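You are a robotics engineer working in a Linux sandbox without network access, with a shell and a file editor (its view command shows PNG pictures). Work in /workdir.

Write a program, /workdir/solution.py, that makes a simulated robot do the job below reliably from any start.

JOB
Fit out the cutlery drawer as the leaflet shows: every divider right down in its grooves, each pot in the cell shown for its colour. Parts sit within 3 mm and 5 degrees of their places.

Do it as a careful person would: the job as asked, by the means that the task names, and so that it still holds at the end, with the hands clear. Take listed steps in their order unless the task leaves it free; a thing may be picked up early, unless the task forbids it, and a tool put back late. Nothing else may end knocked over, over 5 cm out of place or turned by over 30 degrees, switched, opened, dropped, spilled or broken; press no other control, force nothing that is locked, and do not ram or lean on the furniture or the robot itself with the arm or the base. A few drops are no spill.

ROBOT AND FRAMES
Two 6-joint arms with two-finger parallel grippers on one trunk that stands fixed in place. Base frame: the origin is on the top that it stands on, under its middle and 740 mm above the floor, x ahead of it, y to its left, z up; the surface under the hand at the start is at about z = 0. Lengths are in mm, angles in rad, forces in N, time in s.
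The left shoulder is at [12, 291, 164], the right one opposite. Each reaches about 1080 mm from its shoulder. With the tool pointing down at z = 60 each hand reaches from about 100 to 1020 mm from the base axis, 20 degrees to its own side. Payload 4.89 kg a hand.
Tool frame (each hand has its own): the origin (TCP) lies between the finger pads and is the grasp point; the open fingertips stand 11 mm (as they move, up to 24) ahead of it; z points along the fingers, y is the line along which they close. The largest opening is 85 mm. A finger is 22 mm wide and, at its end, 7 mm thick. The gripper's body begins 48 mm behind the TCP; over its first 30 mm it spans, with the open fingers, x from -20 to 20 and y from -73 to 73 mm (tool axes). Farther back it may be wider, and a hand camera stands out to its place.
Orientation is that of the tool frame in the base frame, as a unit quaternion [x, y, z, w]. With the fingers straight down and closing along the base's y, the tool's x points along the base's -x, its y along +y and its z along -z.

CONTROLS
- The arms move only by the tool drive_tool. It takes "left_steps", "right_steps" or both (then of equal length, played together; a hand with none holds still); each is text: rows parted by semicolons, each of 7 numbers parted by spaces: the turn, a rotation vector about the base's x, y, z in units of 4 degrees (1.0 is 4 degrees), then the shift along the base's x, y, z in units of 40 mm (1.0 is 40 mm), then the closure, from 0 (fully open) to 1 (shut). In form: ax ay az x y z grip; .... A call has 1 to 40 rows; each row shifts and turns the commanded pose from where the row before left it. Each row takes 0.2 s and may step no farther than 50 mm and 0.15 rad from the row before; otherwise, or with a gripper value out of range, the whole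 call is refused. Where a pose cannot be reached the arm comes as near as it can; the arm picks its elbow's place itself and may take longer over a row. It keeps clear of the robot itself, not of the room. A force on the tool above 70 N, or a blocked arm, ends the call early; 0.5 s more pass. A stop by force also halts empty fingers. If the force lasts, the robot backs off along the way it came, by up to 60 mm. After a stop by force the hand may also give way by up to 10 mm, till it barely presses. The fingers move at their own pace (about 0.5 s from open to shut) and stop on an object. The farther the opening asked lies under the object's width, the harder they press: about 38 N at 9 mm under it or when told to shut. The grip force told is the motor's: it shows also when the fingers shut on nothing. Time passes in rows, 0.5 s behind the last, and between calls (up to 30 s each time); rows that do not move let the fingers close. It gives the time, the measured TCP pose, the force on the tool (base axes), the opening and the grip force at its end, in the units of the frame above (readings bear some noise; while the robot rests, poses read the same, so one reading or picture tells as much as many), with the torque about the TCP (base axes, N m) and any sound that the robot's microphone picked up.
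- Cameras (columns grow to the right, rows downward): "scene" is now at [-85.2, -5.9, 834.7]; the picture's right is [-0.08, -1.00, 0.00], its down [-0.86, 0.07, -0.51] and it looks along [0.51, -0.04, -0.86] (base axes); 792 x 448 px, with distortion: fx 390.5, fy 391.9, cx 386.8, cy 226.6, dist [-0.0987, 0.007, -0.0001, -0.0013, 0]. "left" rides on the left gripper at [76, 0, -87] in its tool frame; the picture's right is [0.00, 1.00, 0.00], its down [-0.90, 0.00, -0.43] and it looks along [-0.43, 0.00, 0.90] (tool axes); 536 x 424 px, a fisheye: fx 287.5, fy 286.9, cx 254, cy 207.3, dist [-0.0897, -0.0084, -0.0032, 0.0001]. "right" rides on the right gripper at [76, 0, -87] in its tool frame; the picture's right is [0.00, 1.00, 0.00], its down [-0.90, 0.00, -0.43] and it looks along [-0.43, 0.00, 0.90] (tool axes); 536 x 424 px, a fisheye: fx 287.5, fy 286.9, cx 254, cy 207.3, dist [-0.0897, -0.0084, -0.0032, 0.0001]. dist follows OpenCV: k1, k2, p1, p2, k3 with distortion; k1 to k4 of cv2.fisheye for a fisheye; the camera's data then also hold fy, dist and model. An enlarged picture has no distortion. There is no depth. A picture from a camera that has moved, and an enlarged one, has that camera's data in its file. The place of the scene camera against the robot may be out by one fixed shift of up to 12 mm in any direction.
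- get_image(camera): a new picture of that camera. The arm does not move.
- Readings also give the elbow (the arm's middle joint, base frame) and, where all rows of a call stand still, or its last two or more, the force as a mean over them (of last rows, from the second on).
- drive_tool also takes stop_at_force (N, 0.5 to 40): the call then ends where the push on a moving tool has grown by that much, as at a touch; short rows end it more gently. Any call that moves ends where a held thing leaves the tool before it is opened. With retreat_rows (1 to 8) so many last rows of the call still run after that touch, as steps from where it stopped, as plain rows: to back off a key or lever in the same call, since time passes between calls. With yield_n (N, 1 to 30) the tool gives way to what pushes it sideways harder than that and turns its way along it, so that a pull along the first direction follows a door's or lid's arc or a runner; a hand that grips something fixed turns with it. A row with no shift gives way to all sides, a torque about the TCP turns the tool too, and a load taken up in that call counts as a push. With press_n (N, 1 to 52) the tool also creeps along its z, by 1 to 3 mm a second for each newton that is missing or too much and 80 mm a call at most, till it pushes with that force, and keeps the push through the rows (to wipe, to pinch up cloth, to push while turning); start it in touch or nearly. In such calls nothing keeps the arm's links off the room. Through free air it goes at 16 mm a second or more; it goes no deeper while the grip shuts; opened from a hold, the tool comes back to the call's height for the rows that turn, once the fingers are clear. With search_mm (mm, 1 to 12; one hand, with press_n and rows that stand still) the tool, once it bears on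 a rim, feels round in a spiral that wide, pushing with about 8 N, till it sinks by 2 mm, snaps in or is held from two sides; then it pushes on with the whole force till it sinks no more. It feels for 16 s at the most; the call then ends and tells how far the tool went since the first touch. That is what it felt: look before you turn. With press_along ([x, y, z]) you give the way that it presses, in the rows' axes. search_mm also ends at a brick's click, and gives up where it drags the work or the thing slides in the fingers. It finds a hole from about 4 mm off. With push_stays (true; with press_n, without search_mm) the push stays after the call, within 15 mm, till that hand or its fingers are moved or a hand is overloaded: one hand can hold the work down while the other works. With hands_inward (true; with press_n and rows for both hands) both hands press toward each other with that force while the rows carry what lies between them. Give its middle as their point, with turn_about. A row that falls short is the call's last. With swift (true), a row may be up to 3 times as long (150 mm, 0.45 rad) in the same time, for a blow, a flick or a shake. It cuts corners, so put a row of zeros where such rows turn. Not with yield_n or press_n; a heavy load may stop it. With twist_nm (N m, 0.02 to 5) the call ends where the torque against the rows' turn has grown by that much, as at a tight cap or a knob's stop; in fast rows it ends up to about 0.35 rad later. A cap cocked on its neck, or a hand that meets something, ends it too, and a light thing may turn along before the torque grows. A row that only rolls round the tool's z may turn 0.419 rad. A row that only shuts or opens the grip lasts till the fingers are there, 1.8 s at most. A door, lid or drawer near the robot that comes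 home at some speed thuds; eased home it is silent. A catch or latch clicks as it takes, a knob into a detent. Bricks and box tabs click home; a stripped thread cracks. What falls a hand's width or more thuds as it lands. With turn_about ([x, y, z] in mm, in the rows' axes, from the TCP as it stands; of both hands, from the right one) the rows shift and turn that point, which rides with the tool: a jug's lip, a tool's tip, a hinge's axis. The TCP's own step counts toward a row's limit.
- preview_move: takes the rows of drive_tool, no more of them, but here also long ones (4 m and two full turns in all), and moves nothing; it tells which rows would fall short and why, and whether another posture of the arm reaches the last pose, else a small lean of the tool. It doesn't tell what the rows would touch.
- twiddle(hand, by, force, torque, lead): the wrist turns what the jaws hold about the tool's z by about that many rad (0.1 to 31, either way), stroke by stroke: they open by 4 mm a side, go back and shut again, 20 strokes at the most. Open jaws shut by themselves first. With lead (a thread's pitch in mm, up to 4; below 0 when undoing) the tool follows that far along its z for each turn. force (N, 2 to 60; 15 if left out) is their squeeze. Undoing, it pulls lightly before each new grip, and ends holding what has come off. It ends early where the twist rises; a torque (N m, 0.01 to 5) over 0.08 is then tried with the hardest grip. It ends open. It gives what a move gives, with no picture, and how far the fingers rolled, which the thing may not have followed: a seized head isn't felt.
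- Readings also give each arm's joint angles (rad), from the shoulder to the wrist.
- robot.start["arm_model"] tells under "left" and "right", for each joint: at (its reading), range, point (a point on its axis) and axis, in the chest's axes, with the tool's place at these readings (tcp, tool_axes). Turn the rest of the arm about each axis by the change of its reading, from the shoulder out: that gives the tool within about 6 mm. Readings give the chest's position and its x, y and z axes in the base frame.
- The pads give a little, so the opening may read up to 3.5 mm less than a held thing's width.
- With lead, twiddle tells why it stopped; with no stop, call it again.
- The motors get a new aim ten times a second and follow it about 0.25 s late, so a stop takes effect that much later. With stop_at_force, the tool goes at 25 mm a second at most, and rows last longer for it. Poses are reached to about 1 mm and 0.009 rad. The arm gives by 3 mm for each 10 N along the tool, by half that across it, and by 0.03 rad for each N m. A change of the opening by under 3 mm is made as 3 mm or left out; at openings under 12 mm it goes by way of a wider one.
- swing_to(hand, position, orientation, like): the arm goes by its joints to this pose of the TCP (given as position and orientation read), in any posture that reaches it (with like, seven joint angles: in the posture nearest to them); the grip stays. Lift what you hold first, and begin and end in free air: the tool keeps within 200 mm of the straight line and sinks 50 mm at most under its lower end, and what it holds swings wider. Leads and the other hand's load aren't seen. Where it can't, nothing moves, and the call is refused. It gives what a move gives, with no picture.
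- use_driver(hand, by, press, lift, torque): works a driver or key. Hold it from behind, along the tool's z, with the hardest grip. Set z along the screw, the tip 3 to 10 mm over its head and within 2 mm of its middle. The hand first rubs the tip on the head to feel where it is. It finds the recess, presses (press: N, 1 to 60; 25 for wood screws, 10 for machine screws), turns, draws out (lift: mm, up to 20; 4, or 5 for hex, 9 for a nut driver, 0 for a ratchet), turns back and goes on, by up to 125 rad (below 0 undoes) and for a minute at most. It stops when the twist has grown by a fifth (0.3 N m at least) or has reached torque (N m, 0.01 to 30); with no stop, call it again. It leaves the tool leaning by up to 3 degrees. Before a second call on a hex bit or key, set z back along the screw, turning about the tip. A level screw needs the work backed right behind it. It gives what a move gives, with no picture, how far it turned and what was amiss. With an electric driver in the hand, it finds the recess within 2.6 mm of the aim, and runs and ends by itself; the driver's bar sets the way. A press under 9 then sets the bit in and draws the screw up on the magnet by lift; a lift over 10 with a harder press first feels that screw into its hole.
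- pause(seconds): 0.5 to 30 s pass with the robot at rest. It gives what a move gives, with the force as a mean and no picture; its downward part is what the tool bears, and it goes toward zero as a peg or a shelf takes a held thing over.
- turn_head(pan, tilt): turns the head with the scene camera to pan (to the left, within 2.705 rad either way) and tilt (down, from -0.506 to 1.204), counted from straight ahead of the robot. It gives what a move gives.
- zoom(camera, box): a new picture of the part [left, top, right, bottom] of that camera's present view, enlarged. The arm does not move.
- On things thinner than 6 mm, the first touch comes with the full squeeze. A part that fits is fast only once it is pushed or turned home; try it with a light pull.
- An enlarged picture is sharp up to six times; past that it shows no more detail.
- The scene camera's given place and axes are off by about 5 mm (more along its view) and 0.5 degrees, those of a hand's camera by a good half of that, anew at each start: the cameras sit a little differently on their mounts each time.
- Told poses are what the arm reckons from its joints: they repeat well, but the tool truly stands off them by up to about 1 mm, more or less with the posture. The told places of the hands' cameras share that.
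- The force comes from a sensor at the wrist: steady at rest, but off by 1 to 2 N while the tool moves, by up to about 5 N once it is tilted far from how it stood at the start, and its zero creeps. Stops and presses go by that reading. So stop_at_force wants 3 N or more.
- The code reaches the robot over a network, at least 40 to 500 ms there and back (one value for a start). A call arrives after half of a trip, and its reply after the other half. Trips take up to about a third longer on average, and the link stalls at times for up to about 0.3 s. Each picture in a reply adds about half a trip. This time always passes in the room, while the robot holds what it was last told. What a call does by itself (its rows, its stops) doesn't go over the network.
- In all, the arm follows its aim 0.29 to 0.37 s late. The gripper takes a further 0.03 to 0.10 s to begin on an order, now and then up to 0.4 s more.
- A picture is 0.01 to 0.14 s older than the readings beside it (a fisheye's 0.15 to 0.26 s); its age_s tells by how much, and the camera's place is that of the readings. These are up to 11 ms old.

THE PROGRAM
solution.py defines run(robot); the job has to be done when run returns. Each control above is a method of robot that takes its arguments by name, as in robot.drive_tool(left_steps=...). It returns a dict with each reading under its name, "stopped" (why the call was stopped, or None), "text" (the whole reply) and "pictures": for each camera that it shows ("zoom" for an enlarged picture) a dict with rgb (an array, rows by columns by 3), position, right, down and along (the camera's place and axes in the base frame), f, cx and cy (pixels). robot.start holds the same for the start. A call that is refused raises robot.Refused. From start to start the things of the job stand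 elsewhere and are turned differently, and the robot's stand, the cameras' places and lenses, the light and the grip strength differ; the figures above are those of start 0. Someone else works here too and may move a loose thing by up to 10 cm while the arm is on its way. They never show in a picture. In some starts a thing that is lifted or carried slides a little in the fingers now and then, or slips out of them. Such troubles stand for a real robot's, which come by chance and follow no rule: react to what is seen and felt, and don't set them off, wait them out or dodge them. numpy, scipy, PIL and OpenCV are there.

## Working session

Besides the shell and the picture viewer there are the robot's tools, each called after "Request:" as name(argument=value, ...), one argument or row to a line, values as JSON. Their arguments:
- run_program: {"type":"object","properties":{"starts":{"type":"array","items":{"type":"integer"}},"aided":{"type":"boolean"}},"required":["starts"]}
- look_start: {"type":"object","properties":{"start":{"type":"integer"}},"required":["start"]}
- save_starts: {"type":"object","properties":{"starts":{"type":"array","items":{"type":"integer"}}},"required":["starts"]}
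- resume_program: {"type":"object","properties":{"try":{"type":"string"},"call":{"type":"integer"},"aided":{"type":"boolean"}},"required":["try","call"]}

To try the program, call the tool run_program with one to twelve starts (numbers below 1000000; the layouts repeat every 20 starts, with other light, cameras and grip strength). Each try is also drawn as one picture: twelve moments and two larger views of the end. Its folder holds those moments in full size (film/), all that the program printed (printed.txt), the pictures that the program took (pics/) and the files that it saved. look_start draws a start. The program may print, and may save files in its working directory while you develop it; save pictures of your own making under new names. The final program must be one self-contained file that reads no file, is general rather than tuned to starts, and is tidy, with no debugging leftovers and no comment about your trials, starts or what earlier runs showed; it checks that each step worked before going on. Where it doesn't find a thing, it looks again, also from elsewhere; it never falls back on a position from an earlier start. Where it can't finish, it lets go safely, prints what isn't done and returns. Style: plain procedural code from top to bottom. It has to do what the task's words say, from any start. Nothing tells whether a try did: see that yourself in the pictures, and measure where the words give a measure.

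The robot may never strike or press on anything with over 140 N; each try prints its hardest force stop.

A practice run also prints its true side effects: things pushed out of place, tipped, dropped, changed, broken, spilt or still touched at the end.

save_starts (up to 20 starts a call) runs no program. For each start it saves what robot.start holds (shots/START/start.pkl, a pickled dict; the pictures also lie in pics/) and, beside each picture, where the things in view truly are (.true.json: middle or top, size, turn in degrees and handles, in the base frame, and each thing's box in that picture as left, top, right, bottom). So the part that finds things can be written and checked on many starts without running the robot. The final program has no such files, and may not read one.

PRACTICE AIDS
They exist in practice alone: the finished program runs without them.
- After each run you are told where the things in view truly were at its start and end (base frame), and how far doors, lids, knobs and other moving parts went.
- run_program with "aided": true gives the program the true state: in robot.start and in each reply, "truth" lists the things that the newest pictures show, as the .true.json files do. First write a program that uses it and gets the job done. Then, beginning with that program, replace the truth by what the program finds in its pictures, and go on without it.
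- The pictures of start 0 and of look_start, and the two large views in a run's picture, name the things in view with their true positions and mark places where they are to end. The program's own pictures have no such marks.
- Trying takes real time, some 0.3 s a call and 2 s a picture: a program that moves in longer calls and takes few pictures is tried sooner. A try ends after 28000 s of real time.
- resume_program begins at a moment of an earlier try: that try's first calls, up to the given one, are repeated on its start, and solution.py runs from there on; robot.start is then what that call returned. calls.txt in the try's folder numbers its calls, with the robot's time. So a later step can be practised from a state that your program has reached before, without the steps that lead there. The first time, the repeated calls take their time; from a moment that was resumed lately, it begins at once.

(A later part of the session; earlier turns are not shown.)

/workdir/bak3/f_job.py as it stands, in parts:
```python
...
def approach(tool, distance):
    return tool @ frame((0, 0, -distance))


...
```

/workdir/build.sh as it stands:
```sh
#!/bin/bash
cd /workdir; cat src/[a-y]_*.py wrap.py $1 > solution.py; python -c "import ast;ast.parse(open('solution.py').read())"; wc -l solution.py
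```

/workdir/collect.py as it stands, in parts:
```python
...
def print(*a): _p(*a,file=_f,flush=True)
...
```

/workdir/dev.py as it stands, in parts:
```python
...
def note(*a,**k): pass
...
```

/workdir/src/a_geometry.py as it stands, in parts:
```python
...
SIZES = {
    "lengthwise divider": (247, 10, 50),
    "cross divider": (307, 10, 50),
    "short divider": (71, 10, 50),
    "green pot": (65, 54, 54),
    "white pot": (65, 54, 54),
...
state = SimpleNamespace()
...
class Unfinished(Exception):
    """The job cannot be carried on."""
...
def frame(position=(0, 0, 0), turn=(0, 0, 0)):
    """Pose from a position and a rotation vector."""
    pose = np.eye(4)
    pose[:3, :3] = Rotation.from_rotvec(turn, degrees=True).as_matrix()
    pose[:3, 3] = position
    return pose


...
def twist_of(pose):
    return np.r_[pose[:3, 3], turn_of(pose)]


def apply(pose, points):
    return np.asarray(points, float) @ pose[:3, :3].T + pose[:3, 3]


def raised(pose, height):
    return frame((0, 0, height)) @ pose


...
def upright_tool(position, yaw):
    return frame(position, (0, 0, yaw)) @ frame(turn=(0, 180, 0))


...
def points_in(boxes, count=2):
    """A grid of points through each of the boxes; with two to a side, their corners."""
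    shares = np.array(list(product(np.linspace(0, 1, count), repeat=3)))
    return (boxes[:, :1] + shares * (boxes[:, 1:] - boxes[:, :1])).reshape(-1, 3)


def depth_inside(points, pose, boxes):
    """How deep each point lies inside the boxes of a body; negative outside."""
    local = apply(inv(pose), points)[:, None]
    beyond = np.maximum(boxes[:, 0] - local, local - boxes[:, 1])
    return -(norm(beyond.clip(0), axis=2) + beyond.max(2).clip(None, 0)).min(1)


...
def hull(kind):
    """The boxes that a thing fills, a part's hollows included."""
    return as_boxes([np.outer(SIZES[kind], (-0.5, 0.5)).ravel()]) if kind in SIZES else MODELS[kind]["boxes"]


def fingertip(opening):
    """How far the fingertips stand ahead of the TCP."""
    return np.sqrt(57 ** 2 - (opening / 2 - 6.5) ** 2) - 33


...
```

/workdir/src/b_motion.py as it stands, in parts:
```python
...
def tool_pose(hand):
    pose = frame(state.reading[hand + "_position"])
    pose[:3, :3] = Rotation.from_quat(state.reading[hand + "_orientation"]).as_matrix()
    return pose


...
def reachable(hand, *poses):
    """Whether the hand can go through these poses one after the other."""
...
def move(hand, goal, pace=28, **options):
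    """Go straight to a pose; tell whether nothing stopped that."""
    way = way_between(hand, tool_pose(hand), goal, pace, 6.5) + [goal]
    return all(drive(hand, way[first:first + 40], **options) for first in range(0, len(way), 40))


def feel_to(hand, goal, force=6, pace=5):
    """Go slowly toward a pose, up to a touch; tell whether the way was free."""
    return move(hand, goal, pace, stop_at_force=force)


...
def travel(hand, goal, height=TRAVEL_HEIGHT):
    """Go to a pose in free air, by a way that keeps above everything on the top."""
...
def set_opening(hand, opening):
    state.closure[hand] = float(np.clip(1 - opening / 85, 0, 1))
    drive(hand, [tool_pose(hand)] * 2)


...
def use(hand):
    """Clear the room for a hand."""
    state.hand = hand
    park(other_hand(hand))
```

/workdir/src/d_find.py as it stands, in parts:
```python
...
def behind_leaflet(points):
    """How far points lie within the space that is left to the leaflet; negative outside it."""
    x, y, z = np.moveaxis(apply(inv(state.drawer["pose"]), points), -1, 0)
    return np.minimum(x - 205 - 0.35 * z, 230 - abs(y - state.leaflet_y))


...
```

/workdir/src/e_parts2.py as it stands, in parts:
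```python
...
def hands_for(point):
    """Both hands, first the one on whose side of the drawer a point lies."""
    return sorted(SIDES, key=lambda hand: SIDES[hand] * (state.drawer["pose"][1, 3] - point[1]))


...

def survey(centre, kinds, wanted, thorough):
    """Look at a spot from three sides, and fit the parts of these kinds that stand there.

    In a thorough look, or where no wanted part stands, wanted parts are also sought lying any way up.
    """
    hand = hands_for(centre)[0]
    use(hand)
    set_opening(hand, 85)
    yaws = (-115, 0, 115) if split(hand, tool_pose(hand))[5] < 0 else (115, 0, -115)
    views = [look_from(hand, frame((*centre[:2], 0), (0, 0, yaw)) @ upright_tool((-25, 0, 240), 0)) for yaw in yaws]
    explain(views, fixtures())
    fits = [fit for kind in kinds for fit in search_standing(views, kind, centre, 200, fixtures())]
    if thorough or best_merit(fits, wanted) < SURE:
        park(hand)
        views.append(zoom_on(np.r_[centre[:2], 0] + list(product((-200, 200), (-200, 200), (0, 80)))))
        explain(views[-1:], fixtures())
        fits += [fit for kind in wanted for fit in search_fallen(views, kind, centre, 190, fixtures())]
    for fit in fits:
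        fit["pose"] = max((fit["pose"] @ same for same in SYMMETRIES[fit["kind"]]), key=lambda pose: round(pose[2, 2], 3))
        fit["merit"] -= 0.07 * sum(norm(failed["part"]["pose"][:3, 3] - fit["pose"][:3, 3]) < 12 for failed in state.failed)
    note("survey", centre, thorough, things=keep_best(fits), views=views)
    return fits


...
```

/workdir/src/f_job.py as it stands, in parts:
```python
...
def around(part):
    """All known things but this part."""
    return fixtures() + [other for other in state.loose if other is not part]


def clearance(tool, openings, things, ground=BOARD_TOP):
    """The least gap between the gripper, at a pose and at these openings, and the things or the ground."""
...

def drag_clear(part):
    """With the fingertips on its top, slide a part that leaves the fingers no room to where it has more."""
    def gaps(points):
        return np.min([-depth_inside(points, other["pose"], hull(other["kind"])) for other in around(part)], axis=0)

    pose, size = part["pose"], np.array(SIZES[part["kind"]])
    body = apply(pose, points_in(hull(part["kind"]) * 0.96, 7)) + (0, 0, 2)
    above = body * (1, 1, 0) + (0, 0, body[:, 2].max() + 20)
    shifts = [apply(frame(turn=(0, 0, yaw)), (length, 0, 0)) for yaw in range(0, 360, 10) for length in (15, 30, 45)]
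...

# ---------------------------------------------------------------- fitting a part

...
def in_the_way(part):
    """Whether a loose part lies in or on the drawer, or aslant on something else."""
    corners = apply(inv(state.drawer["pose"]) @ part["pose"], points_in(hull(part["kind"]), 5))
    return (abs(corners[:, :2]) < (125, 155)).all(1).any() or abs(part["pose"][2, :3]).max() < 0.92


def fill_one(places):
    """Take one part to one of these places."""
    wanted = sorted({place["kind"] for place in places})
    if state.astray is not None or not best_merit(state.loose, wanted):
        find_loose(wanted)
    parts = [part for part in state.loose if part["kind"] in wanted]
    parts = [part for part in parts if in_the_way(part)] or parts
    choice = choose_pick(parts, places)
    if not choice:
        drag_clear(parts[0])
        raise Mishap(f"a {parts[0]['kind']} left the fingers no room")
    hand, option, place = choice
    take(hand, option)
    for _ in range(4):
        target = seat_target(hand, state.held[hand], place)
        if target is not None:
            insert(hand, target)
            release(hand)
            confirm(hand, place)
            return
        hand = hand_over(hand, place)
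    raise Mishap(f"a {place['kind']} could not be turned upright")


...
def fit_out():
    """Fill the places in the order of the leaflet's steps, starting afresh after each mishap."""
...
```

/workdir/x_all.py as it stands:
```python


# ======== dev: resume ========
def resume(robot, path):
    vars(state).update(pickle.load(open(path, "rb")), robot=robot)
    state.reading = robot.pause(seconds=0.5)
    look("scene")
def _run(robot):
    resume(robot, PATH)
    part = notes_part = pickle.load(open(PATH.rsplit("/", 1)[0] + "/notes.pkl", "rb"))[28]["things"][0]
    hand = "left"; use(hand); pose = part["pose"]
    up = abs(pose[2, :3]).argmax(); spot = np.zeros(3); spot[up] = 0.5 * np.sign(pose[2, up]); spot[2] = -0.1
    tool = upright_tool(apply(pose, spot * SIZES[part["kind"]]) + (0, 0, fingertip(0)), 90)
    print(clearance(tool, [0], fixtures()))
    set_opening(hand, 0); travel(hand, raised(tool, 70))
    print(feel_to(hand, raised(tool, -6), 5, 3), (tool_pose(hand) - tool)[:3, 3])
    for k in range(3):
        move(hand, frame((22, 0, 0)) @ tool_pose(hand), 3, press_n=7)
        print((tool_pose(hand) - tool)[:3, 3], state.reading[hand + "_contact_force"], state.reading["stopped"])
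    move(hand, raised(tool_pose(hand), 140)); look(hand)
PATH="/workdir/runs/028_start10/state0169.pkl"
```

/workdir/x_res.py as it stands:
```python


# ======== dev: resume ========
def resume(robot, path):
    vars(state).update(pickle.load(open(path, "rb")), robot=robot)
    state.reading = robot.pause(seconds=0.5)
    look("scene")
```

```bash
cd /workdir; cat show.py; grep -n -A4 "survey\|mishap\|drag" runs/028_start10/log.txt | sed -n 1,90p | cut -c1-200
```

```text
from dev import *
N=notes(sys.argv[1]); ims=[]
for i in eval(sys.argv[2]):
    n=N[i]
    for v in open_note(n): ims.append(draw(v,(fixtures() if len(sys.argv)<6 else [])+n['things'],2 if 'dist' in v and 'model' in v else 1.5,'%d %s'%(i,n['tag'])))
cols=int(sys.argv[3]) if len(sys.argv)>3 else 2; w=int(sys.argv[4]) if len(sys.argv)>4 else 800
out=[]
for a in ims:
    a=cv2.resize(a,(w,int(a.shape[0]*w/a.shape[1])),interpolation=cv2.INTER_AREA); im=np.zeros((int(w*0.8),w,3),np.uint8); im[:a.shape[0]]=a[:len(im)]; out.append(im)
while len(out)%cols: out.append(out[0]*0)
cv2.imwrite('v/a.png',np.vstack([np.hstack(out[i:i+cols]) for i in range(0,len(out),cols)]))
4:[3] survey t=98 call 43 cpu 32: [366.04 219.69  20.26] False
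5-      length [371.  154.8  37.1] yaw -0.0 tilt 0.0 support 0.82 merit 0.82 err [ 1.  -0.2  0.1] true yaw -90.0 tilt 0
6-      length [370.9 199.8  37.1] yaw -0.0 tilt 0.2 support 0.81 merit 0.81 err [ 0.9 -0.2  0.1] true yaw -90.0 tilt 0
7-      length [370.9 244.9  37.3] yaw -0.0 tilt 0.1 support 0.79 merit 0.79 err [ 0.9 -0.1  0.3] true yaw -90.0 tilt 0
8-      cross  [370.9 289.9  37.2] yaw 0.1 tilt 0.4 support 0.67 merit 0.67 err [ 0.9 -0.1  0.2] true yaw 0.0 tilt 0
--
14:[6] mishap t=144 call 56 cpu 33: DROPPED lengthwise divider at [ 376. -116.  146.]
15:[7] survey t=196 call 71 cpu 66: [ 375.56 -115.76  146.07] True
16-      length [374.6 -96.9 101.8] yaw 0.8 tilt 0.1 support 0.79 merit 0.79 err [0.6 0.1 0.8] true yaw -89.0 tilt 0
17-      length [ 389.4 -281.7   37.3] yaw 0.8 tilt 0.2 support 0.39 merit 0.39 err [  15.4 -184.7  -63.7] true yaw -89.0 tilt 0
18-      length [ 561.8 -148.2   22.9] yaw 90.7 tilt 23.5 support 0.38 merit 0.33 err [187.8 -51.2 -78.1] true yaw -89.0 tilt 0
19-      length [ 530.  -130.6   72.3] yaw 95.6 tilt 140.9 support 0.37 merit 0.29 err [156.  -33.6 -28.7] true yaw -89.0 tilt 0
--
51:[26] mishap t=366 call 156 cpu 72: DROPPED lengthwise divider at [374. 115. 146.]
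52:[27] survey t=412 call 169 cpu 115: [373.92 115.41 145.93] True
53-      length [372.  118.8  31. ] yaw 0.1 tilt 50.6 support 0.78 merit 0.78 err [ 1.  -0.2 -0. ] true yaw -90.0 tilt 51
54-      cross  [371.  290.3  36.7] yaw -0.0 tilt 0.1 support 0.77 merit 0.77 err [ 1.   0.3 -0.3] true yaw 0.0 tilt 0
55-      length [341.1 276.6  78.9] yaw -179.5 tilt 35.0 support 0.46 merit 0.46 err [-29.9 157.6  47.9] true yaw -90.0 tilt 51
56-      length [359.7  96.5  35.9] yaw 0.3 tilt 0.7 support 0.48 merit 0.48 err [-11.3 -22.5   4.9] true yaw -90.0 tilt 51
57:[28] drag t=412 call 170 cpu 121: [22.5  38.97  0.  ] 6.302038855915157
58-      length [372.  118.8  31. ] yaw 0.1 tilt 50.6 support 0.78 merit 0.78 err [ 1.  -0.2 -0. ] true yaw -90.0 tilt 51
59:[29] mishap t=463 call 177 cpu 121: a lengthwise divider left the fingers no room
60:[30] survey t=507 call 191 cpu 164: [372.01 118.83  31.  ] True
61-      length [371.9 118.8  31.2] yaw 0.1 tilt 50.7 support 0.80 merit 0.73 err [ 0.9 -0.2  0.2] true yaw -90.0 tilt 52
62-      cross  [371.  290.2  37. ] yaw -0.0 tilt 0.2 support 0.76 merit 0.76 err [ 1.   0.2 -0. ] true yaw 0.0 tilt 0
63-      length [336.1 269.2  51. ] yaw 178.4 tilt 159.1 support 0.47 merit 0.47 err [-34.9 150.2  20. ] true yaw -90.0 tilt 52
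64-      length [372.2  96.4  35.9] yaw 0.5 tilt 0.5 support 0.44 merit 0.44 err [  1.2 -22.6   4.9] true yaw -90.0 tilt 52
--
66:[31] drag t=507 call 192 cpu 170: [22.5  38.97  0.  ] 6.229111965548896
67-      length [371.9 118.8  31.2] yaw 0.1 tilt 50.7 support 0.80 merit 0.73 err [ 0.9 -0.2  0.2] true yaw -90.0 tilt 52
68:[32] mishap t=559 call 199 cpu 170: a lengthwise divider left the fingers no room
69:[33] survey t=603 call 213 cpu 210: [371.92 118.79  31.23] True
70-      length [372.  118.7  31.1] yaw 0.1 tilt 51.2 support 0.79 merit 0.65 err [ 1.  -0.3  0.1] true yaw -90.0 tilt 52
71-      cross  [370.8 290.3  36.7] yaw -0.1 tilt 0.2 support 0.76 merit 0.76 err [ 0.8  0.3 -0.3] true yaw 0.0 tilt 0
72-      length [368.7  96.2  35.5] yaw 0.1 tilt 0.5 support 0.42 merit 0.42 err [ -2.3 -22.8   4.5] true yaw -90.0 tilt 52
73:[34] drag t=603 call 214 cpu 217: [22.5  38.97  0.  ] 6.145382136887747
74-      length [372.  118.7  31.1] yaw 0.1 tilt 51.2 support 0.79 merit 0.65 err [ 1.  -0.3  0.1] true yaw -90.0 tilt 52
75:[35] mishap t=652 call 221 cpu 217: a lengthwise divider left the fingers no room
76:[36] survey t=695 call 235 cpu 257: [372.04 118.71  31.09] True
77-      cross  [371.2 290.2  37. ] yaw -0.0 tilt 0.2 support 0.77 merit 0.77 err [ 1.2  0.2 -0. ] true yaw 0.0 tilt 0
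78-      length [371.2 270.5  73.6] yaw 0.3 tilt 26.4 support 0.48 merit 0.48 err [  0.2 151.5  42.6] true yaw -90.0 tilt 53
79-      length [389.3 107.8  37.1] yaw -179.8 tilt 0.0 support 0.38 merit 0.38 err [ 18.3 -11.2   6.1] true yaw -90.0 tilt 53
80-      length [360.2  95.4  36.2] yaw 0.3 tilt 0.5 support 0.39 merit 0.39 err [-10.8 -23.6   5.2] true yaw -90.0 tilt 53
--
84:[37] survey t=761 call 248 cpu 301: [366.1  219.65  20.  ] False
85-      length [372.  118.7  30.9] yaw 0.0 tilt 51.7 support 0.75 merit 0.54 err [ 1.  -0.3 -0.1] true yaw -90.0 tilt 53
86-      cross  [371.  289.9  37.4] yaw -0.0 tilt 0.2 support 0.69 merit 0.69 err [ 1.  -0.1  0.4] true yaw 0.0 tilt 0
87-      length [361.3 280.4  84.9] yaw 0.0 tilt 157.8 support 0.47 merit 0.47 err [ -9.7 161.4  53.9] true yaw -90.0 tilt 53
88-      cross  [370.  339.6  36.7] yaw -0.1 tilt 0.3 support 0.41 merit 0.41 err [ 0.  49.6 -0.3] true yaw 0.0 tilt 0
--
90:[38] survey t=806 call 258 cpu 318: [456.15 334.61  20.  ] False
91-      cross  [370.6 290.2  37.4] yaw -0.0 tilt 0.1 support 0.79 merit 0.79 err [0.6 0.2 0.4] true yaw 0.0 tilt 0
92-      cross  [343.9 339.8  37.2] yaw 0.0 tilt 0.1 support 0.43 merit 0.43 err [-26.1  49.8   0.2] true yaw 0.0 tilt 0
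93-      length [379.2 329.8  36.5] yaw -0.0 tilt 0.2 support 0.36 merit 0.36 err [  8.2 210.8   5.5] true yaw -90.0 tilt 53
94-      length [372.3 123.   37. ] yaw 2.0 tilt 0.1 support 0.33 merit 0.12 err [1.3 4.  6. ] true yaw -90.0 tilt 53
--
96:[39] survey t=866 call 271 cpu 356: [375.98 -65.35  20.  ] False
97-      length [557.2 -69.8  26.4] yaw 92.1 tilt 148.4 support 0.51 merit 0.51 err [182.2  -3.8 -18.6] true yaw -90.0 tilt 0
98-      length [366.9 123.   36.8] yaw 0.8 tilt 34.8 support 0.51 merit 0.30 err [-4.1  4.   5.8] true yaw -90.0 tilt 53
99-      length [325.8 115.  138.5] yaw 165.7 tilt 57.2 support 0.38 merit 0.38 err [-45.2  -4.  107.5] true yaw -90.0 tilt 53
100-      length [ 577.6 -288.    36.9] yaw 78.1 tilt 0.0 support 0.35 merit 0.23 err [ 202.6 -145.    -8.1] true yaw -90.0 tilt 0
--
103:[40] survey t=929 call 284 cpu 390: [176.09 184.73  20.  ] False
104-      cross  [370.8 289.8  37.7] yaw 0.1 tilt 0.4 support 0.76 merit 0.76 err [ 0.8 -0.2  0.7] true yaw 0.0 tilt 0
105-      cross  [206.5 134.5  36.8] yaw 90.0 tilt 0.8 support 0.62 merit 0.62 err [-163.5 -155.5   -0.2] true yaw 0.0 tilt 0
106-      length [367.1 106.9  38.7] yaw -180.0 tilt 0.4 support 0.46 merit 0.46 err [ -3.9 -12.1   7.7] true yaw -90.0 tilt 53
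107-      length [351.9  96.6  37.7] yaw 0.1 tilt 0.1 support 0.46 merit 0.46 err [-19.1 -22.4   6.7] true yaw -90.0 tilt 53
--
109:[41] survey t=993 call 297 cpu 435: [ 365.86 -350.35   20.  ] False
110-      length [ 523.2 -299.3   45.3] yaw 90.7 tilt 158.8 support 0.39 merit 0.33 err [ 148.2 -156.3    0.3] true yaw -90.0 tilt 0
111-      cross  [ 385.9 -470.8   36.5] yaw -0.3 tilt 0.5 support 0.38 merit 0.30 err [  15.9 -760.8   -0.5] true yaw 0.0 tilt 0
112-      length [ 553.  -466.1   88.2] yaw 132.5 tilt 101.3 support 0.37 merit 0.37 err [ 178.  -323.1   43.2] true yaw -90.0 tilt 0
113-      length [ 521.9 -441.    94. ] yaw -41.2 tilt 64.1 support 0.36 merit 0.36 err [ 146.9 -298.    49. ] true yaw -90.0 tilt 0
--
116:[42] survey t=1064 call 312 cpu 474: [ 175.87 -315.27   20.  ] False
117-      length [ 200.  -116.5   33. ] yaw -90.5 tilt 163.3 support 0.46 merit 0.46 err [-175.    26.5  -12. ] true yaw -90.0 tilt 0
118-      length [ 210.5 -138.8   33.2] yaw 89.6 tilt 163.7 support 0.39 merit 0.39 err [-164.5    4.2  -11.8] true yaw -90.0 tilt 0
119-      length [ 369.2 -334.4   34.3] yaw 171.9 tilt 98.1 support 0.37 merit 0.37 err [  -5.8 -191.4  -10.7] true yaw -90.0 tilt 0
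120-      length [ 293.  -278.9  164.7] yaw 172.9 tilt 94.8 support 0.35 merit 0.35 err [ -82.  -135.9  119.7] true yaw -90.0 tilt 0
--
122:[43] drag t=1064 call 313 cpu 480: [22.5  38.97  0.  ] 6.076688108483438
123-      length [372.  118.7  30.9] yaw 0.0 tilt 51.7 support 0.75 merit 0.54 err [ 1.  -0.3 -0.1] true yaw -90.0 tilt 53
124:[44] mishap t=1114 call 320 cpu 480: a lengthwise divider left the fingers no room
125:[45] survey t=1157 call 334 cpu 517: [372.   118.66  30.87] True
126-      cross  [371.1 290.   36.8] yaw -0.0 tilt 0.1 support 0.75 merit 0.75 err [ 1.1  0.  -0.2] true yaw 0.0 tilt 0
127-      length [320.3 276.1  79.7] yaw 179.6 tilt 34.7 support 0.45 merit 0.45 err [-50.7 158.1  49.7] true yaw -90.0 tilt 54
128-      length [389.3 106.4  36.5] yaw -179.7 tilt 0.0 support 0.36 merit 0.36 err [ 18.3 -11.6   6.5] true yaw -90.0 tilt 54
129-      length [360.6  95.7  36.5] yaw -0.2 tilt 0.2 support 0.32 merit 0.32 err [-10.4 -22.3   6.5] true yaw -90.0 tilt 54
--
133:[46] survey t=1221 call 347 cpu 566: [366.1  219.65  20.  ] False
```

```bash
cd /workdir; export OMP_NUM_THREADS=1; python show.py 028_start10 "[28]" 2 800; ls runs/028_start10 | head -30
```

```text
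calls.txt
film
film.png
log.txt
notes.pkl
pics
printed.txt
solution.py
state0043.pkl
state0045.pkl
state0056.pkl
state0071.pkl
state0073.pkl
state0106.pkl
state0145.pkl
state0156.pkl
state0169.pkl
state0177.pkl
state0191.pkl
state0199.pkl
state0213.pkl
state0221.pkl
state0235.pkl
state0248.pkl
state0258.pkl
state0271.pkl
state0284.pkl
state0297.pkl
state0312.pkl
state0320.pklTraceback (most recent call last):
  File "/workdir/show.py", line 11, in <module>
    cv2.imwrite('v/a.png',np.vstack([np.hstack(out[i:i+cols]) for i in range(0,len(out),cols)]))
                          ~~~~~~~~~^^^^^^^^^^^^^^^^^^^^^^^^^^^^^^^^^^^^^^^^^^^^^^^^^^^^^^^^^^^^
    return _nx.concatenate(arrs, 0, dtype=dtype, casting=casting)
           ~~~~~~~~~~~~~~~^^^^^^^^^^^^^^^^^^^^^^^^^^^^^^^^^^^^^^^
ValueError: need at least one array to concatenate
```

```bash
cd /workdir; export OMP_NUM_THREADS=1; python show.py 028_start10 "[27]" 2 700
```

```text
(no output)
```

View /workdir/v/a.png

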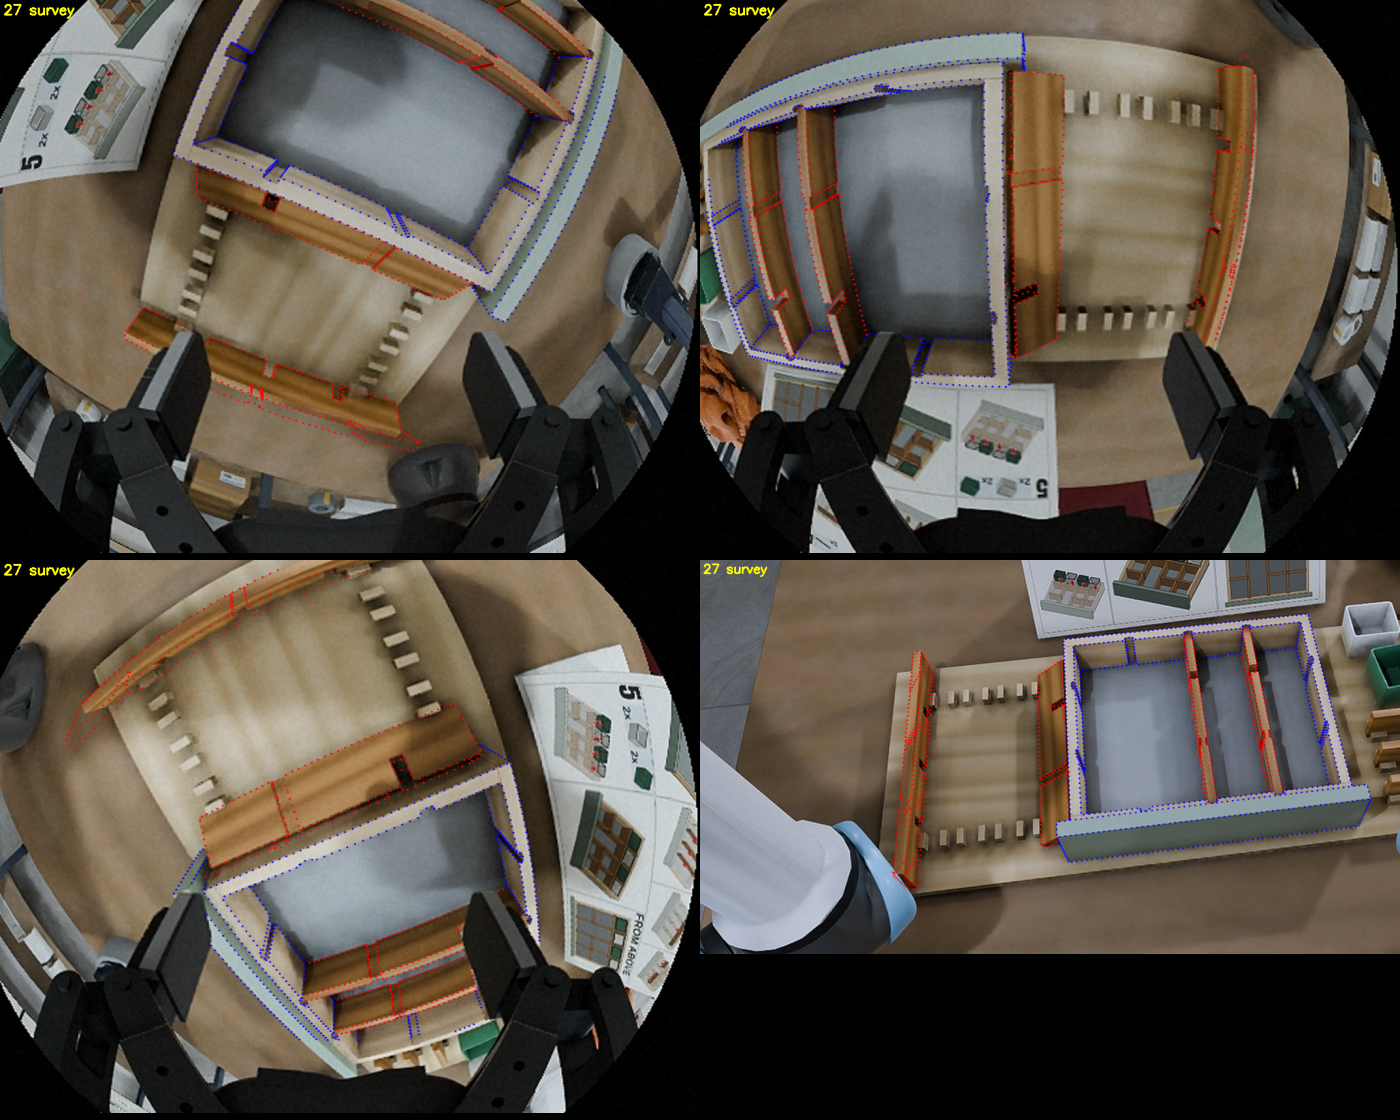

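```bash
cd /workdir; export OMP_NUM_THREADS=1 OPENBLAS_NUM_THREADS=1; python - <<'E'
s=open('src/f_job.py').read()
a=s.index('def drag_clear'); b=s.index('# ---------------------------------------------------------------- fitting a part')
new='''def shift_to_room(part):
    """The level shift that gives a part the most room round it; one that leans can only slide along its prop."""
    def gaps(points):
        return np.min([-depth_inside(points, other["pose"], hull(other["kind"])) for other in around(part)], axis=0)

    pose = part["pose"]
    body = apply(pose, points_in(hull(part["kind"]) * 0.96, 7)) + (0, 0, 2)
    above = body * (1, 1, 0) + (0, 0, body[:, 2].max() + 20)
    level = pose[:3, abs(pose[2, :3]).argmin()]
    yaws = np.degrees(np.arctan2(level[1], level[0])) + np.arange(0, 360, 180 if is_aslant(part) else 10)
    lengths = (15, 30, 45, 60) if is_aslant(part) else (15, 30, 45)
    shifts = [apply(frame(turn=(0, 0, yaw)), (length, 0, 0)) for yaw, length in product(yaws, lengths)]
    shifts = [shift for shift in shifts if behind_leaflet(body + shift).max() < 0
              and min(gaps(body + share * shift).min() for share in (0.3, 0.6, 1)) > min(0, gaps(body).min()) - 1.5]
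    in_vain = [failed["shift"] / norm(failed["shift"]) for failed in failures_at(pose) if "shift" in failed]
    return max(shifts or [np.array([-15, 0, 0])],
               key=lambda shift: np.sqrt(gaps(above + shift).clip(0, 35)).mean()
               - sum(shift @ way > 0.6 * norm(shift) for way in in_vain))


def nudge(part):
    """Slide a part that leaves the fingers no room: pushed from behind if there is room there, else by its top."""
    def room(tool):
        return min(clearance(frame(share * shift) @ tool, [0], around(part)) for share in (0, 0.5, 1))

    pose, size, shift = part["pose"], np.array(SIZES[part["kind"]]), shift_to_room(part)
    way, tip = shift / norm(shift), frame((0, 0, -fingertip(0)))
    yaws = np.degrees(np.arctan2(way[1], way[0])) + np.arange(0, 360, 45)
    behind = pose[:3, 3] - way * (abs(way @ pose[:3, :3]) @ size / 2 + 18) - (0, 0, 2)
    pushes = [frame(behind, lean * way) @ upright_tool((0, 0, 0), yaw) @ tip
              for lean, yaw in product((0, -15, 15, -30, 30), yaws[::2])]
    up = abs(pose[2, :3]).argmax()
    spots = np.array(list(product((0, -0.25, 0.25), repeat=3)))
    spots[:, up] = 0.5 * np.sign(pose[2, up])
    drags = [upright_tool(top, yaw) @ tip for top, yaw in product(apply(pose, spots * size), yaws)]
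    plans = [(tool, True) for tool in pushes if room(tool) > 2]
    plans += [(tool, False) for tool in sorted(drags, key=lambda tool: -min(5, room(tool)))]
    hand = hands_for(pose[:3, 3])[0]
    use(hand)
    state.astray, state.loose = pose[:3, 3], [other for other in state.loose if other is not part]
    for tool, from_behind in plans:
        if reachable(hand, approach(tool, 70), tool, frame(shift) @ tool):
            note("nudge", shift, from_behind, room(tool), twist_of(tool @ inv(upright_tool((0, 0, 0), 0))), things=[part])
            state.failed.append({"part": part, "tool": tool, "shift": shift})
            set_opening(hand, 0)
            travel(hand, approach(tool, 70))
            if from_behind and feel_to(hand, tool, 5, 3):
                feel_to(hand, frame(shift + 8 * way) @ tool, 8, 4)
            elif not from_behind and not feel_to(hand, raised(tool, -6), 5, 3):
                move(hand, frame(shift) @ tool_pose(hand), 3, press_n=7)
            move(hand, approach(tool_pose(hand), 70))
            return


'''
s=s[:a]+new+s[b:]
s=s.replace('drag_clear(parts[0])','nudge(parts[0])')
s=s.replace('''    return (abs(corners[:, :2]) < (125, 155)).all(1).any() or abs(part["pose"][2, :3]).max() < 0.92''','''    return (abs(corners[:, :2]) < (125, 155)).all(1).any() or is_aslant(part)''')
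open('src/f_job.py','w').write(s)
s=open('src/e_parts2.py').read()
s=s.replace('''0.07 * sum(norm(failed["part"]["pose"][:3, 3] - fit["pose"][:3, 3]) < 12 for failed in state.failed)''','''0.05 * len(failures_at(fit["pose"]))''')
s=s.replace('''def survey(''','''def is_aslant(part):
    return abs(part["pose"][2, :3]).max() < 0.92


def failures_at(pose):
    """The attempts that failed on a part that lay at this spot."""
    return [failed for failed in state.failed if norm((failed["part"]["pose"] - pose)[:3, 3]) < 12]


def survey(''')
open('src/e_parts2.py','w').write(s)
E
cat > x_t.py <<'E'
def _run(robot):
    resume(robot, PATH)
    fit_out_until(4)
def fit_out_until(n):
    global fill_one
    _fill = fill_one
    def fill_one(places):
        if sum(p["filled"] for p in state.places) >= n: raise Unfinished("enough")
        _fill(places)
    try: fit_out()
    except Unfinished as e: print(e)
E
echo 'PATH="/workdir/runs/028_start10/state0156.pkl"' | cat x_res.py x_t.py - > x_all.py; ./build.sh x_all.py
```

```text
1588 solution.py
```

Request:
resume_program(
  try="028_start10",
  call=156,
  aided=true,
)

```text
start 10: the program ran to its end; ended at 1840 s after 326 calls; force stops 0; side effects: none; picture: runs/030_start10/film.png
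truly, at the start (base frame, mm): lengthwise divider middle [370.0, 155.0, 37.0], turned -90.0 degrees; lengthwise divider middle [370.0, 200.0, 37.0], turned -90.0 degrees; lengthwise divider middle [370.0, 245.0, 37.0], turned -90.0 degrees; cross divider middle [370.0, 290.0, 37.0], turned 0.0 degrees; short divider middle [260.0, -315.0, 37.0], turned -90.0 degrees; short divider middle [305.0, -315.0, 37.0], turned -90.0 degrees; short divider middle [350.0, -315.0, 37.0], turned -90.0 degrees; green pot middle [417.0, -329.0, 39.0], turned -174.0 degrees; white pot middle [495.0, -315.0, 39.0], turned -90.0 degrees; green pot middle [520.0, -491.0, 34.0], turned -62.0 degrees; white pot middle [418.0, -503.0, 33.0], turned -50.0 degrees; cutlery drawer leaflet middle [671.0, -64.0, 133.0], turned -88.0 degrees; drawer box middle [366.0, -65.0, 52.0], turned -90.0 degrees; drawer parts board middle [370.0, -65.0, 13.0], turned -90.0 degrees; orange t-shirt middle [672.0, -483.0, 44.0], its own corners (two of the hem, then the upper outer ends) [[680.0, -577.0, 3.0], [654.0, -473.0, 2.0], [801.0, -564.0, 12.0], [613.0, -552.0, 1.0]], the middle of its top edge [704.0, -373.0, 5.0], 12% lying open
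truly, at the end (base frame, mm): lengthwise divider middle [380.0, -141.0, 45.0], turned -90.0 degrees; lengthwise divider middle [379.0, -63.0, 45.0], turned -90.0 degrees; lengthwise divider middle [380.0, 124.0, 17.0], turned 5.0 degrees; cross divider middle [374.0, 298.0, 37.0], turned 0.0 degrees; short divider middle [264.0, -307.0, 37.0], turned -90.0 degrees; short divider middle [309.0, -307.0, 37.0], turned -90.0 degrees; short divider middle [354.0, -307.0, 37.0], turned -90.0 degrees; green pot middle [421.0, -321.0, 39.0], turned -174.0 degrees; white pot middle [499.0, -307.0, 39.0], turned -90.0 degrees; green pot middle [521.0, -490.0, 33.0], turned -64.0 degrees; white pot middle [420.0, -498.0, 27.0], turned -54.0 degrees; drawer box middle [370.0, -63.0, 52.0], turned -90.0 degrees; drawer parts board middle [374.0, -57.0, 13.0], turned -90.0 degrees; cutlery drawer leaflet middle [671.0, -64.0, 133.0], turned -88.0 degrees
Trying again: a lengthwise divider left the fingers no room.
Trying again: a lengthwise divider left the fingers no room.
Trying again: a lengthwise divider left the fingers no room.
Trying again: a lengthwise divider left the fingers no room.
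Trying again: a lengthwise divider left the fingers no room.
Trying again: a lengthwise divider left the fingers no room.
Trying again: a lengthwise divider left the fingers no room.
Trying again: a lengthwise divider left the fingers no room.
too many attempts failed in a row
end t=1839 calls 326 cpu 863 placed 2
```

```bash
cd /workdir; grep -A1 "nudge\|survey\|   !" runs/030_start10/log.txt | grep -v "^--" | cut -c1-220 | head -70
```

```text
[0] survey t=413 call 15 cpu 42: [373.92 115.41 145.93] True
      cross  [370.9 290.1  37. ] yaw 0.0 tilt 0.2 support 0.77 merit 0.77 err [ 0.9  0.1 -0. ] true yaw 0.0 tilt 0
[1] survey t=483 call 28 cpu 91: [366.1  219.65  20.  ] False
      length [371.6 119.   31.3] yaw 0.1 tilt 50.5 support 0.75 merit 0.75 err [ 0.6 -0.   0.3] true yaw -90.0 tilt 51
[2] nudge t=483 call 29 cpu 99: [60.    0.09  0.  ] False 6.457281873420698 [371.59 122.16  58.81   0.     0.    90.08]
      length [371.6 119.   31.3] yaw 0.1 tilt 50.5 support 0.75 merit 0.75 err [ 0.6 -0.   0.3] true yaw -90.0 tilt 51
[4] survey t=579 call 50 cpu 135: [371.59 118.98  31.33] True
      cross  [371.2 290.2  36.8] yaw -0.0 tilt 0.1 support 0.75 merit 0.75 err [ 1.2  0.2 -0.2] true yaw 0.0 tilt 0
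[5] survey t=640 call 63 cpu 174: [366.1  219.65  20.  ] False
      length [387.2 296.9  38.1] yaw 0.0 tilt 16.6 support 0.58 merit 0.58 err [ 12.2 180.9  15.1] true yaw -90.0 tilt 76
[6] nudge t=640 call 64 cpu 178: [15.36 42.3   0.  ] False 3.236317017924449 [314.88 128.75  47.86   0.     0.    70.04]
      length [376.6 115.5  22. ] yaw 0.0 tilt 77.5 support 0.73 merit 0.68 err [ 1.6 -0.5 -1. ] true yaw -90.0 tilt 76
[8] survey t=729 call 85 cpu 212: [376.64 115.51  22.03] True
      cross  [370.9 290.2  36.7] yaw -0.1 tilt 0.1 support 0.76 merit 0.76 err [ 0.9  0.2 -0.3] true yaw 0.0 tilt 0
[9] survey t=797 call 98 cpu 266: [366.1  219.65  20.  ] False
      length [400.3 289.7  37.8] yaw 0.1 tilt 0.4 support 0.57 merit 0.57 err [ 24.3 173.7  20.8] true yaw 7.0 tilt 90
[10] nudge t=797 call 99 cpu 271: [-29.05  34.36   0.  ] False 6.901109087155646 [375.87 128.36  46.52   0.    -0.   -94.79]
      length [375.9 115.7  18.2] yaw 0.2 tilt 88.4 support 0.72 merit 0.67 err [-0.1 -0.3  1.2] true yaw 7.0 tilt 90
[12] survey t=894 call 120 cpu 313: [375.92 115.73  18.25] True
      cross  [371.3 290.1  37. ] yaw 0.0 tilt 0.2 support 0.75 merit 0.75 err [1.3 0.1 0. ] true yaw 0.0 tilt 0
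[13] survey t=965 call 133 cpu 369: [366.1  219.65  20.  ] False
      length [386.8 297.1  38. ] yaw -0.1 tilt 16.8 support 0.57 merit 0.57 err [ 10.8 181.1  21. ] true yaw 41.0 tilt 90
[14] nudge t=965 call 134 cpu 374: [15.24 42.34  0.  ] False 1.7991575898812187 [ 437.75  128.79   46.43   -0.     -0.   -109.79]
      length [376.1 116.1  17.3] yaw 0.2 tilt 90.6 support 0.72 merit 0.62 err [0.1 0.1 0.3] true yaw 41.0 tilt 90
[16] survey t=1065 call 155 cpu 417: [376.07 116.12  17.29] True
      cross  [374.9 298.5  37. ] yaw -0.1 tilt 0.0 support 0.74 merit 0.74 err [ 0.9  0.5 -0. ] true yaw 0.0 tilt 0
[17] survey t=1104 call 165 cpu 438: [366.1  219.65  20.  ] False
      cross  [374.6 298.3  37.5] yaw -0.0 tilt 0.1 support 0.75 merit 0.75 err [0.6 0.3 0.5] true yaw 0.0 tilt 0
[18] survey t=1141 call 175 cpu 459: [456.15 334.61  20.  ] False
      cross  [374.2 298.5  36.8] yaw -0.0 tilt 0.1 support 0.78 merit 0.78 err [ 0.2  0.5 -0.2] true yaw 0.0 tilt 0
[19] survey t=1206 call 188 cpu 505: [375.98 -65.35  20.  ] False
      length [537.1 -74.6  25.5] yaw 90.0 tilt 21.2 support 0.68 merit 0.68 err [158.1 -11.6 -19.5] true yaw -90.0 tilt 0
[20] nudge t=1206 call 189 cpu 515: [ 22.48 -38.98   0.  ] False 7.6770467190302725 [528.09 -74.61  72.43   0.     0.   -15.03]
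      length [537.1 -74.6  25.5] yaw 90.0 tilt 21.2 support 0.68 merit 0.68 err [158.1 -11.6 -19.5] true yaw -90.0 tilt 0
[22] survey t=1304 call 209 cpu 573: [537.13 -74.63  25.5 ] True
      length [518.9 -79.9  23.5] yaw -90.5 tilt 11.9 support 0.55 merit 0.55 err [139.9 -16.9 -21.5] true yaw -90.0 tilt 0
[23] survey t=1352 call 219 cpu 596: [366.1  219.65  20.  ] False
      cross  [374.5 298.   37.6] yaw -0.0 tilt 0.2 support 0.75 merit 0.75 err [ 0.5 -0.   0.6] true yaw 0.0 tilt 0
[24] survey t=1390 call 229 cpu 616: [456.15 334.61  20.  ] False
      cross  [374.4 298.5  37.3] yaw 0.0 tilt 0.1 support 0.79 merit 0.79 err [0.4 0.5 0.3] true yaw 0.0 tilt 0
[25] survey t=1455 call 242 cpu 663: [375.98 -65.35  20.  ] False
      length [516.8 -51.   51. ] yaw -90.1 tilt 21.3 support 0.84 merit 0.78 err [137.8  12.    6. ] true yaw -90.0 tilt 0
[26] nudge t=1455 call 243 cpu 673: [ 34.42 -28.99   0.  ] True 11.987058154996838 [434.23  18.54  72.62   0.     0.   -40.11]
      length [516.8 -51.   51. ] yaw -90.1 tilt 21.3 support 0.84 merit 0.78 err [137.8  12.    6. ] true yaw -90.0 tilt 0
[28] survey t=1556 call 264 cpu 727: [516.8  -51.02  50.99] True
      length [ 541.3 -121.8   28.5] yaw -89.7 tilt 175.3 support 0.56 merit 0.56 err [161.3  19.2 -16.5] true yaw -90.0 tilt 0
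[29] nudge t=1556 call 265 cpu 735: [ 10.39 -28.14   0.  ] False 14.216253809971597 [ 543.2  -121.1    77.05    0.      0.    -24.74]
      length [ 541.3 -121.8   28.5] yaw -89.7 tilt 175.3 support 0.56 merit 0.56 err [161.3  19.2 -16.5] true yaw -90.0 tilt 0
[31] survey t=1648 call 285 cpu 782: [ 541.27 -121.84   28.51] True
      length [531.3 -48.3  28.7] yaw 89.9 tilt 165.0 support 0.54 merit 0.54 err [152.3  14.7 -16.3] true yaw -90.0 tilt 0
[32] survey t=1696 call 295 cpu 800: [366.1  219.65  20.  ] False
      cross  [374.8 298.   37.6] yaw 0.0 tilt 0.2 support 0.74 merit 0.74 err [0.8 0.  0.6] true yaw 0.0 tilt 0
[33] survey t=1730 call 305 cpu 816: [456.15 334.61  20.  ] False
      cross  [374.1 298.5  37.4] yaw -0.0 tilt 0.1 support 0.77 merit 0.77 err [0.1 0.5 0.4] true yaw 0.0 tilt 0
[34] survey t=1787 call 318 cpu 854: [375.98 -65.35  20.  ] False
      length [516.7 -67.2  51. ] yaw 89.9 tilt 21.3 support 0.86 merit 0.80 err [137.7  -4.2   6. ] true yaw -90.0 tilt 0
[35] nudge t=1787 call 319 cpu 863: [ 34.44 -28.96   0.  ] True 12.026345105816524 [434.09   2.22  72.65   0.     0.   -40.06]
      length [516.7 -67.2  51. ] yaw 89.9 tilt 21.3 support 0.86 merit 0.80 err [137.7  -4.2   6. ] true yaw -90.0 tilt 0
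```

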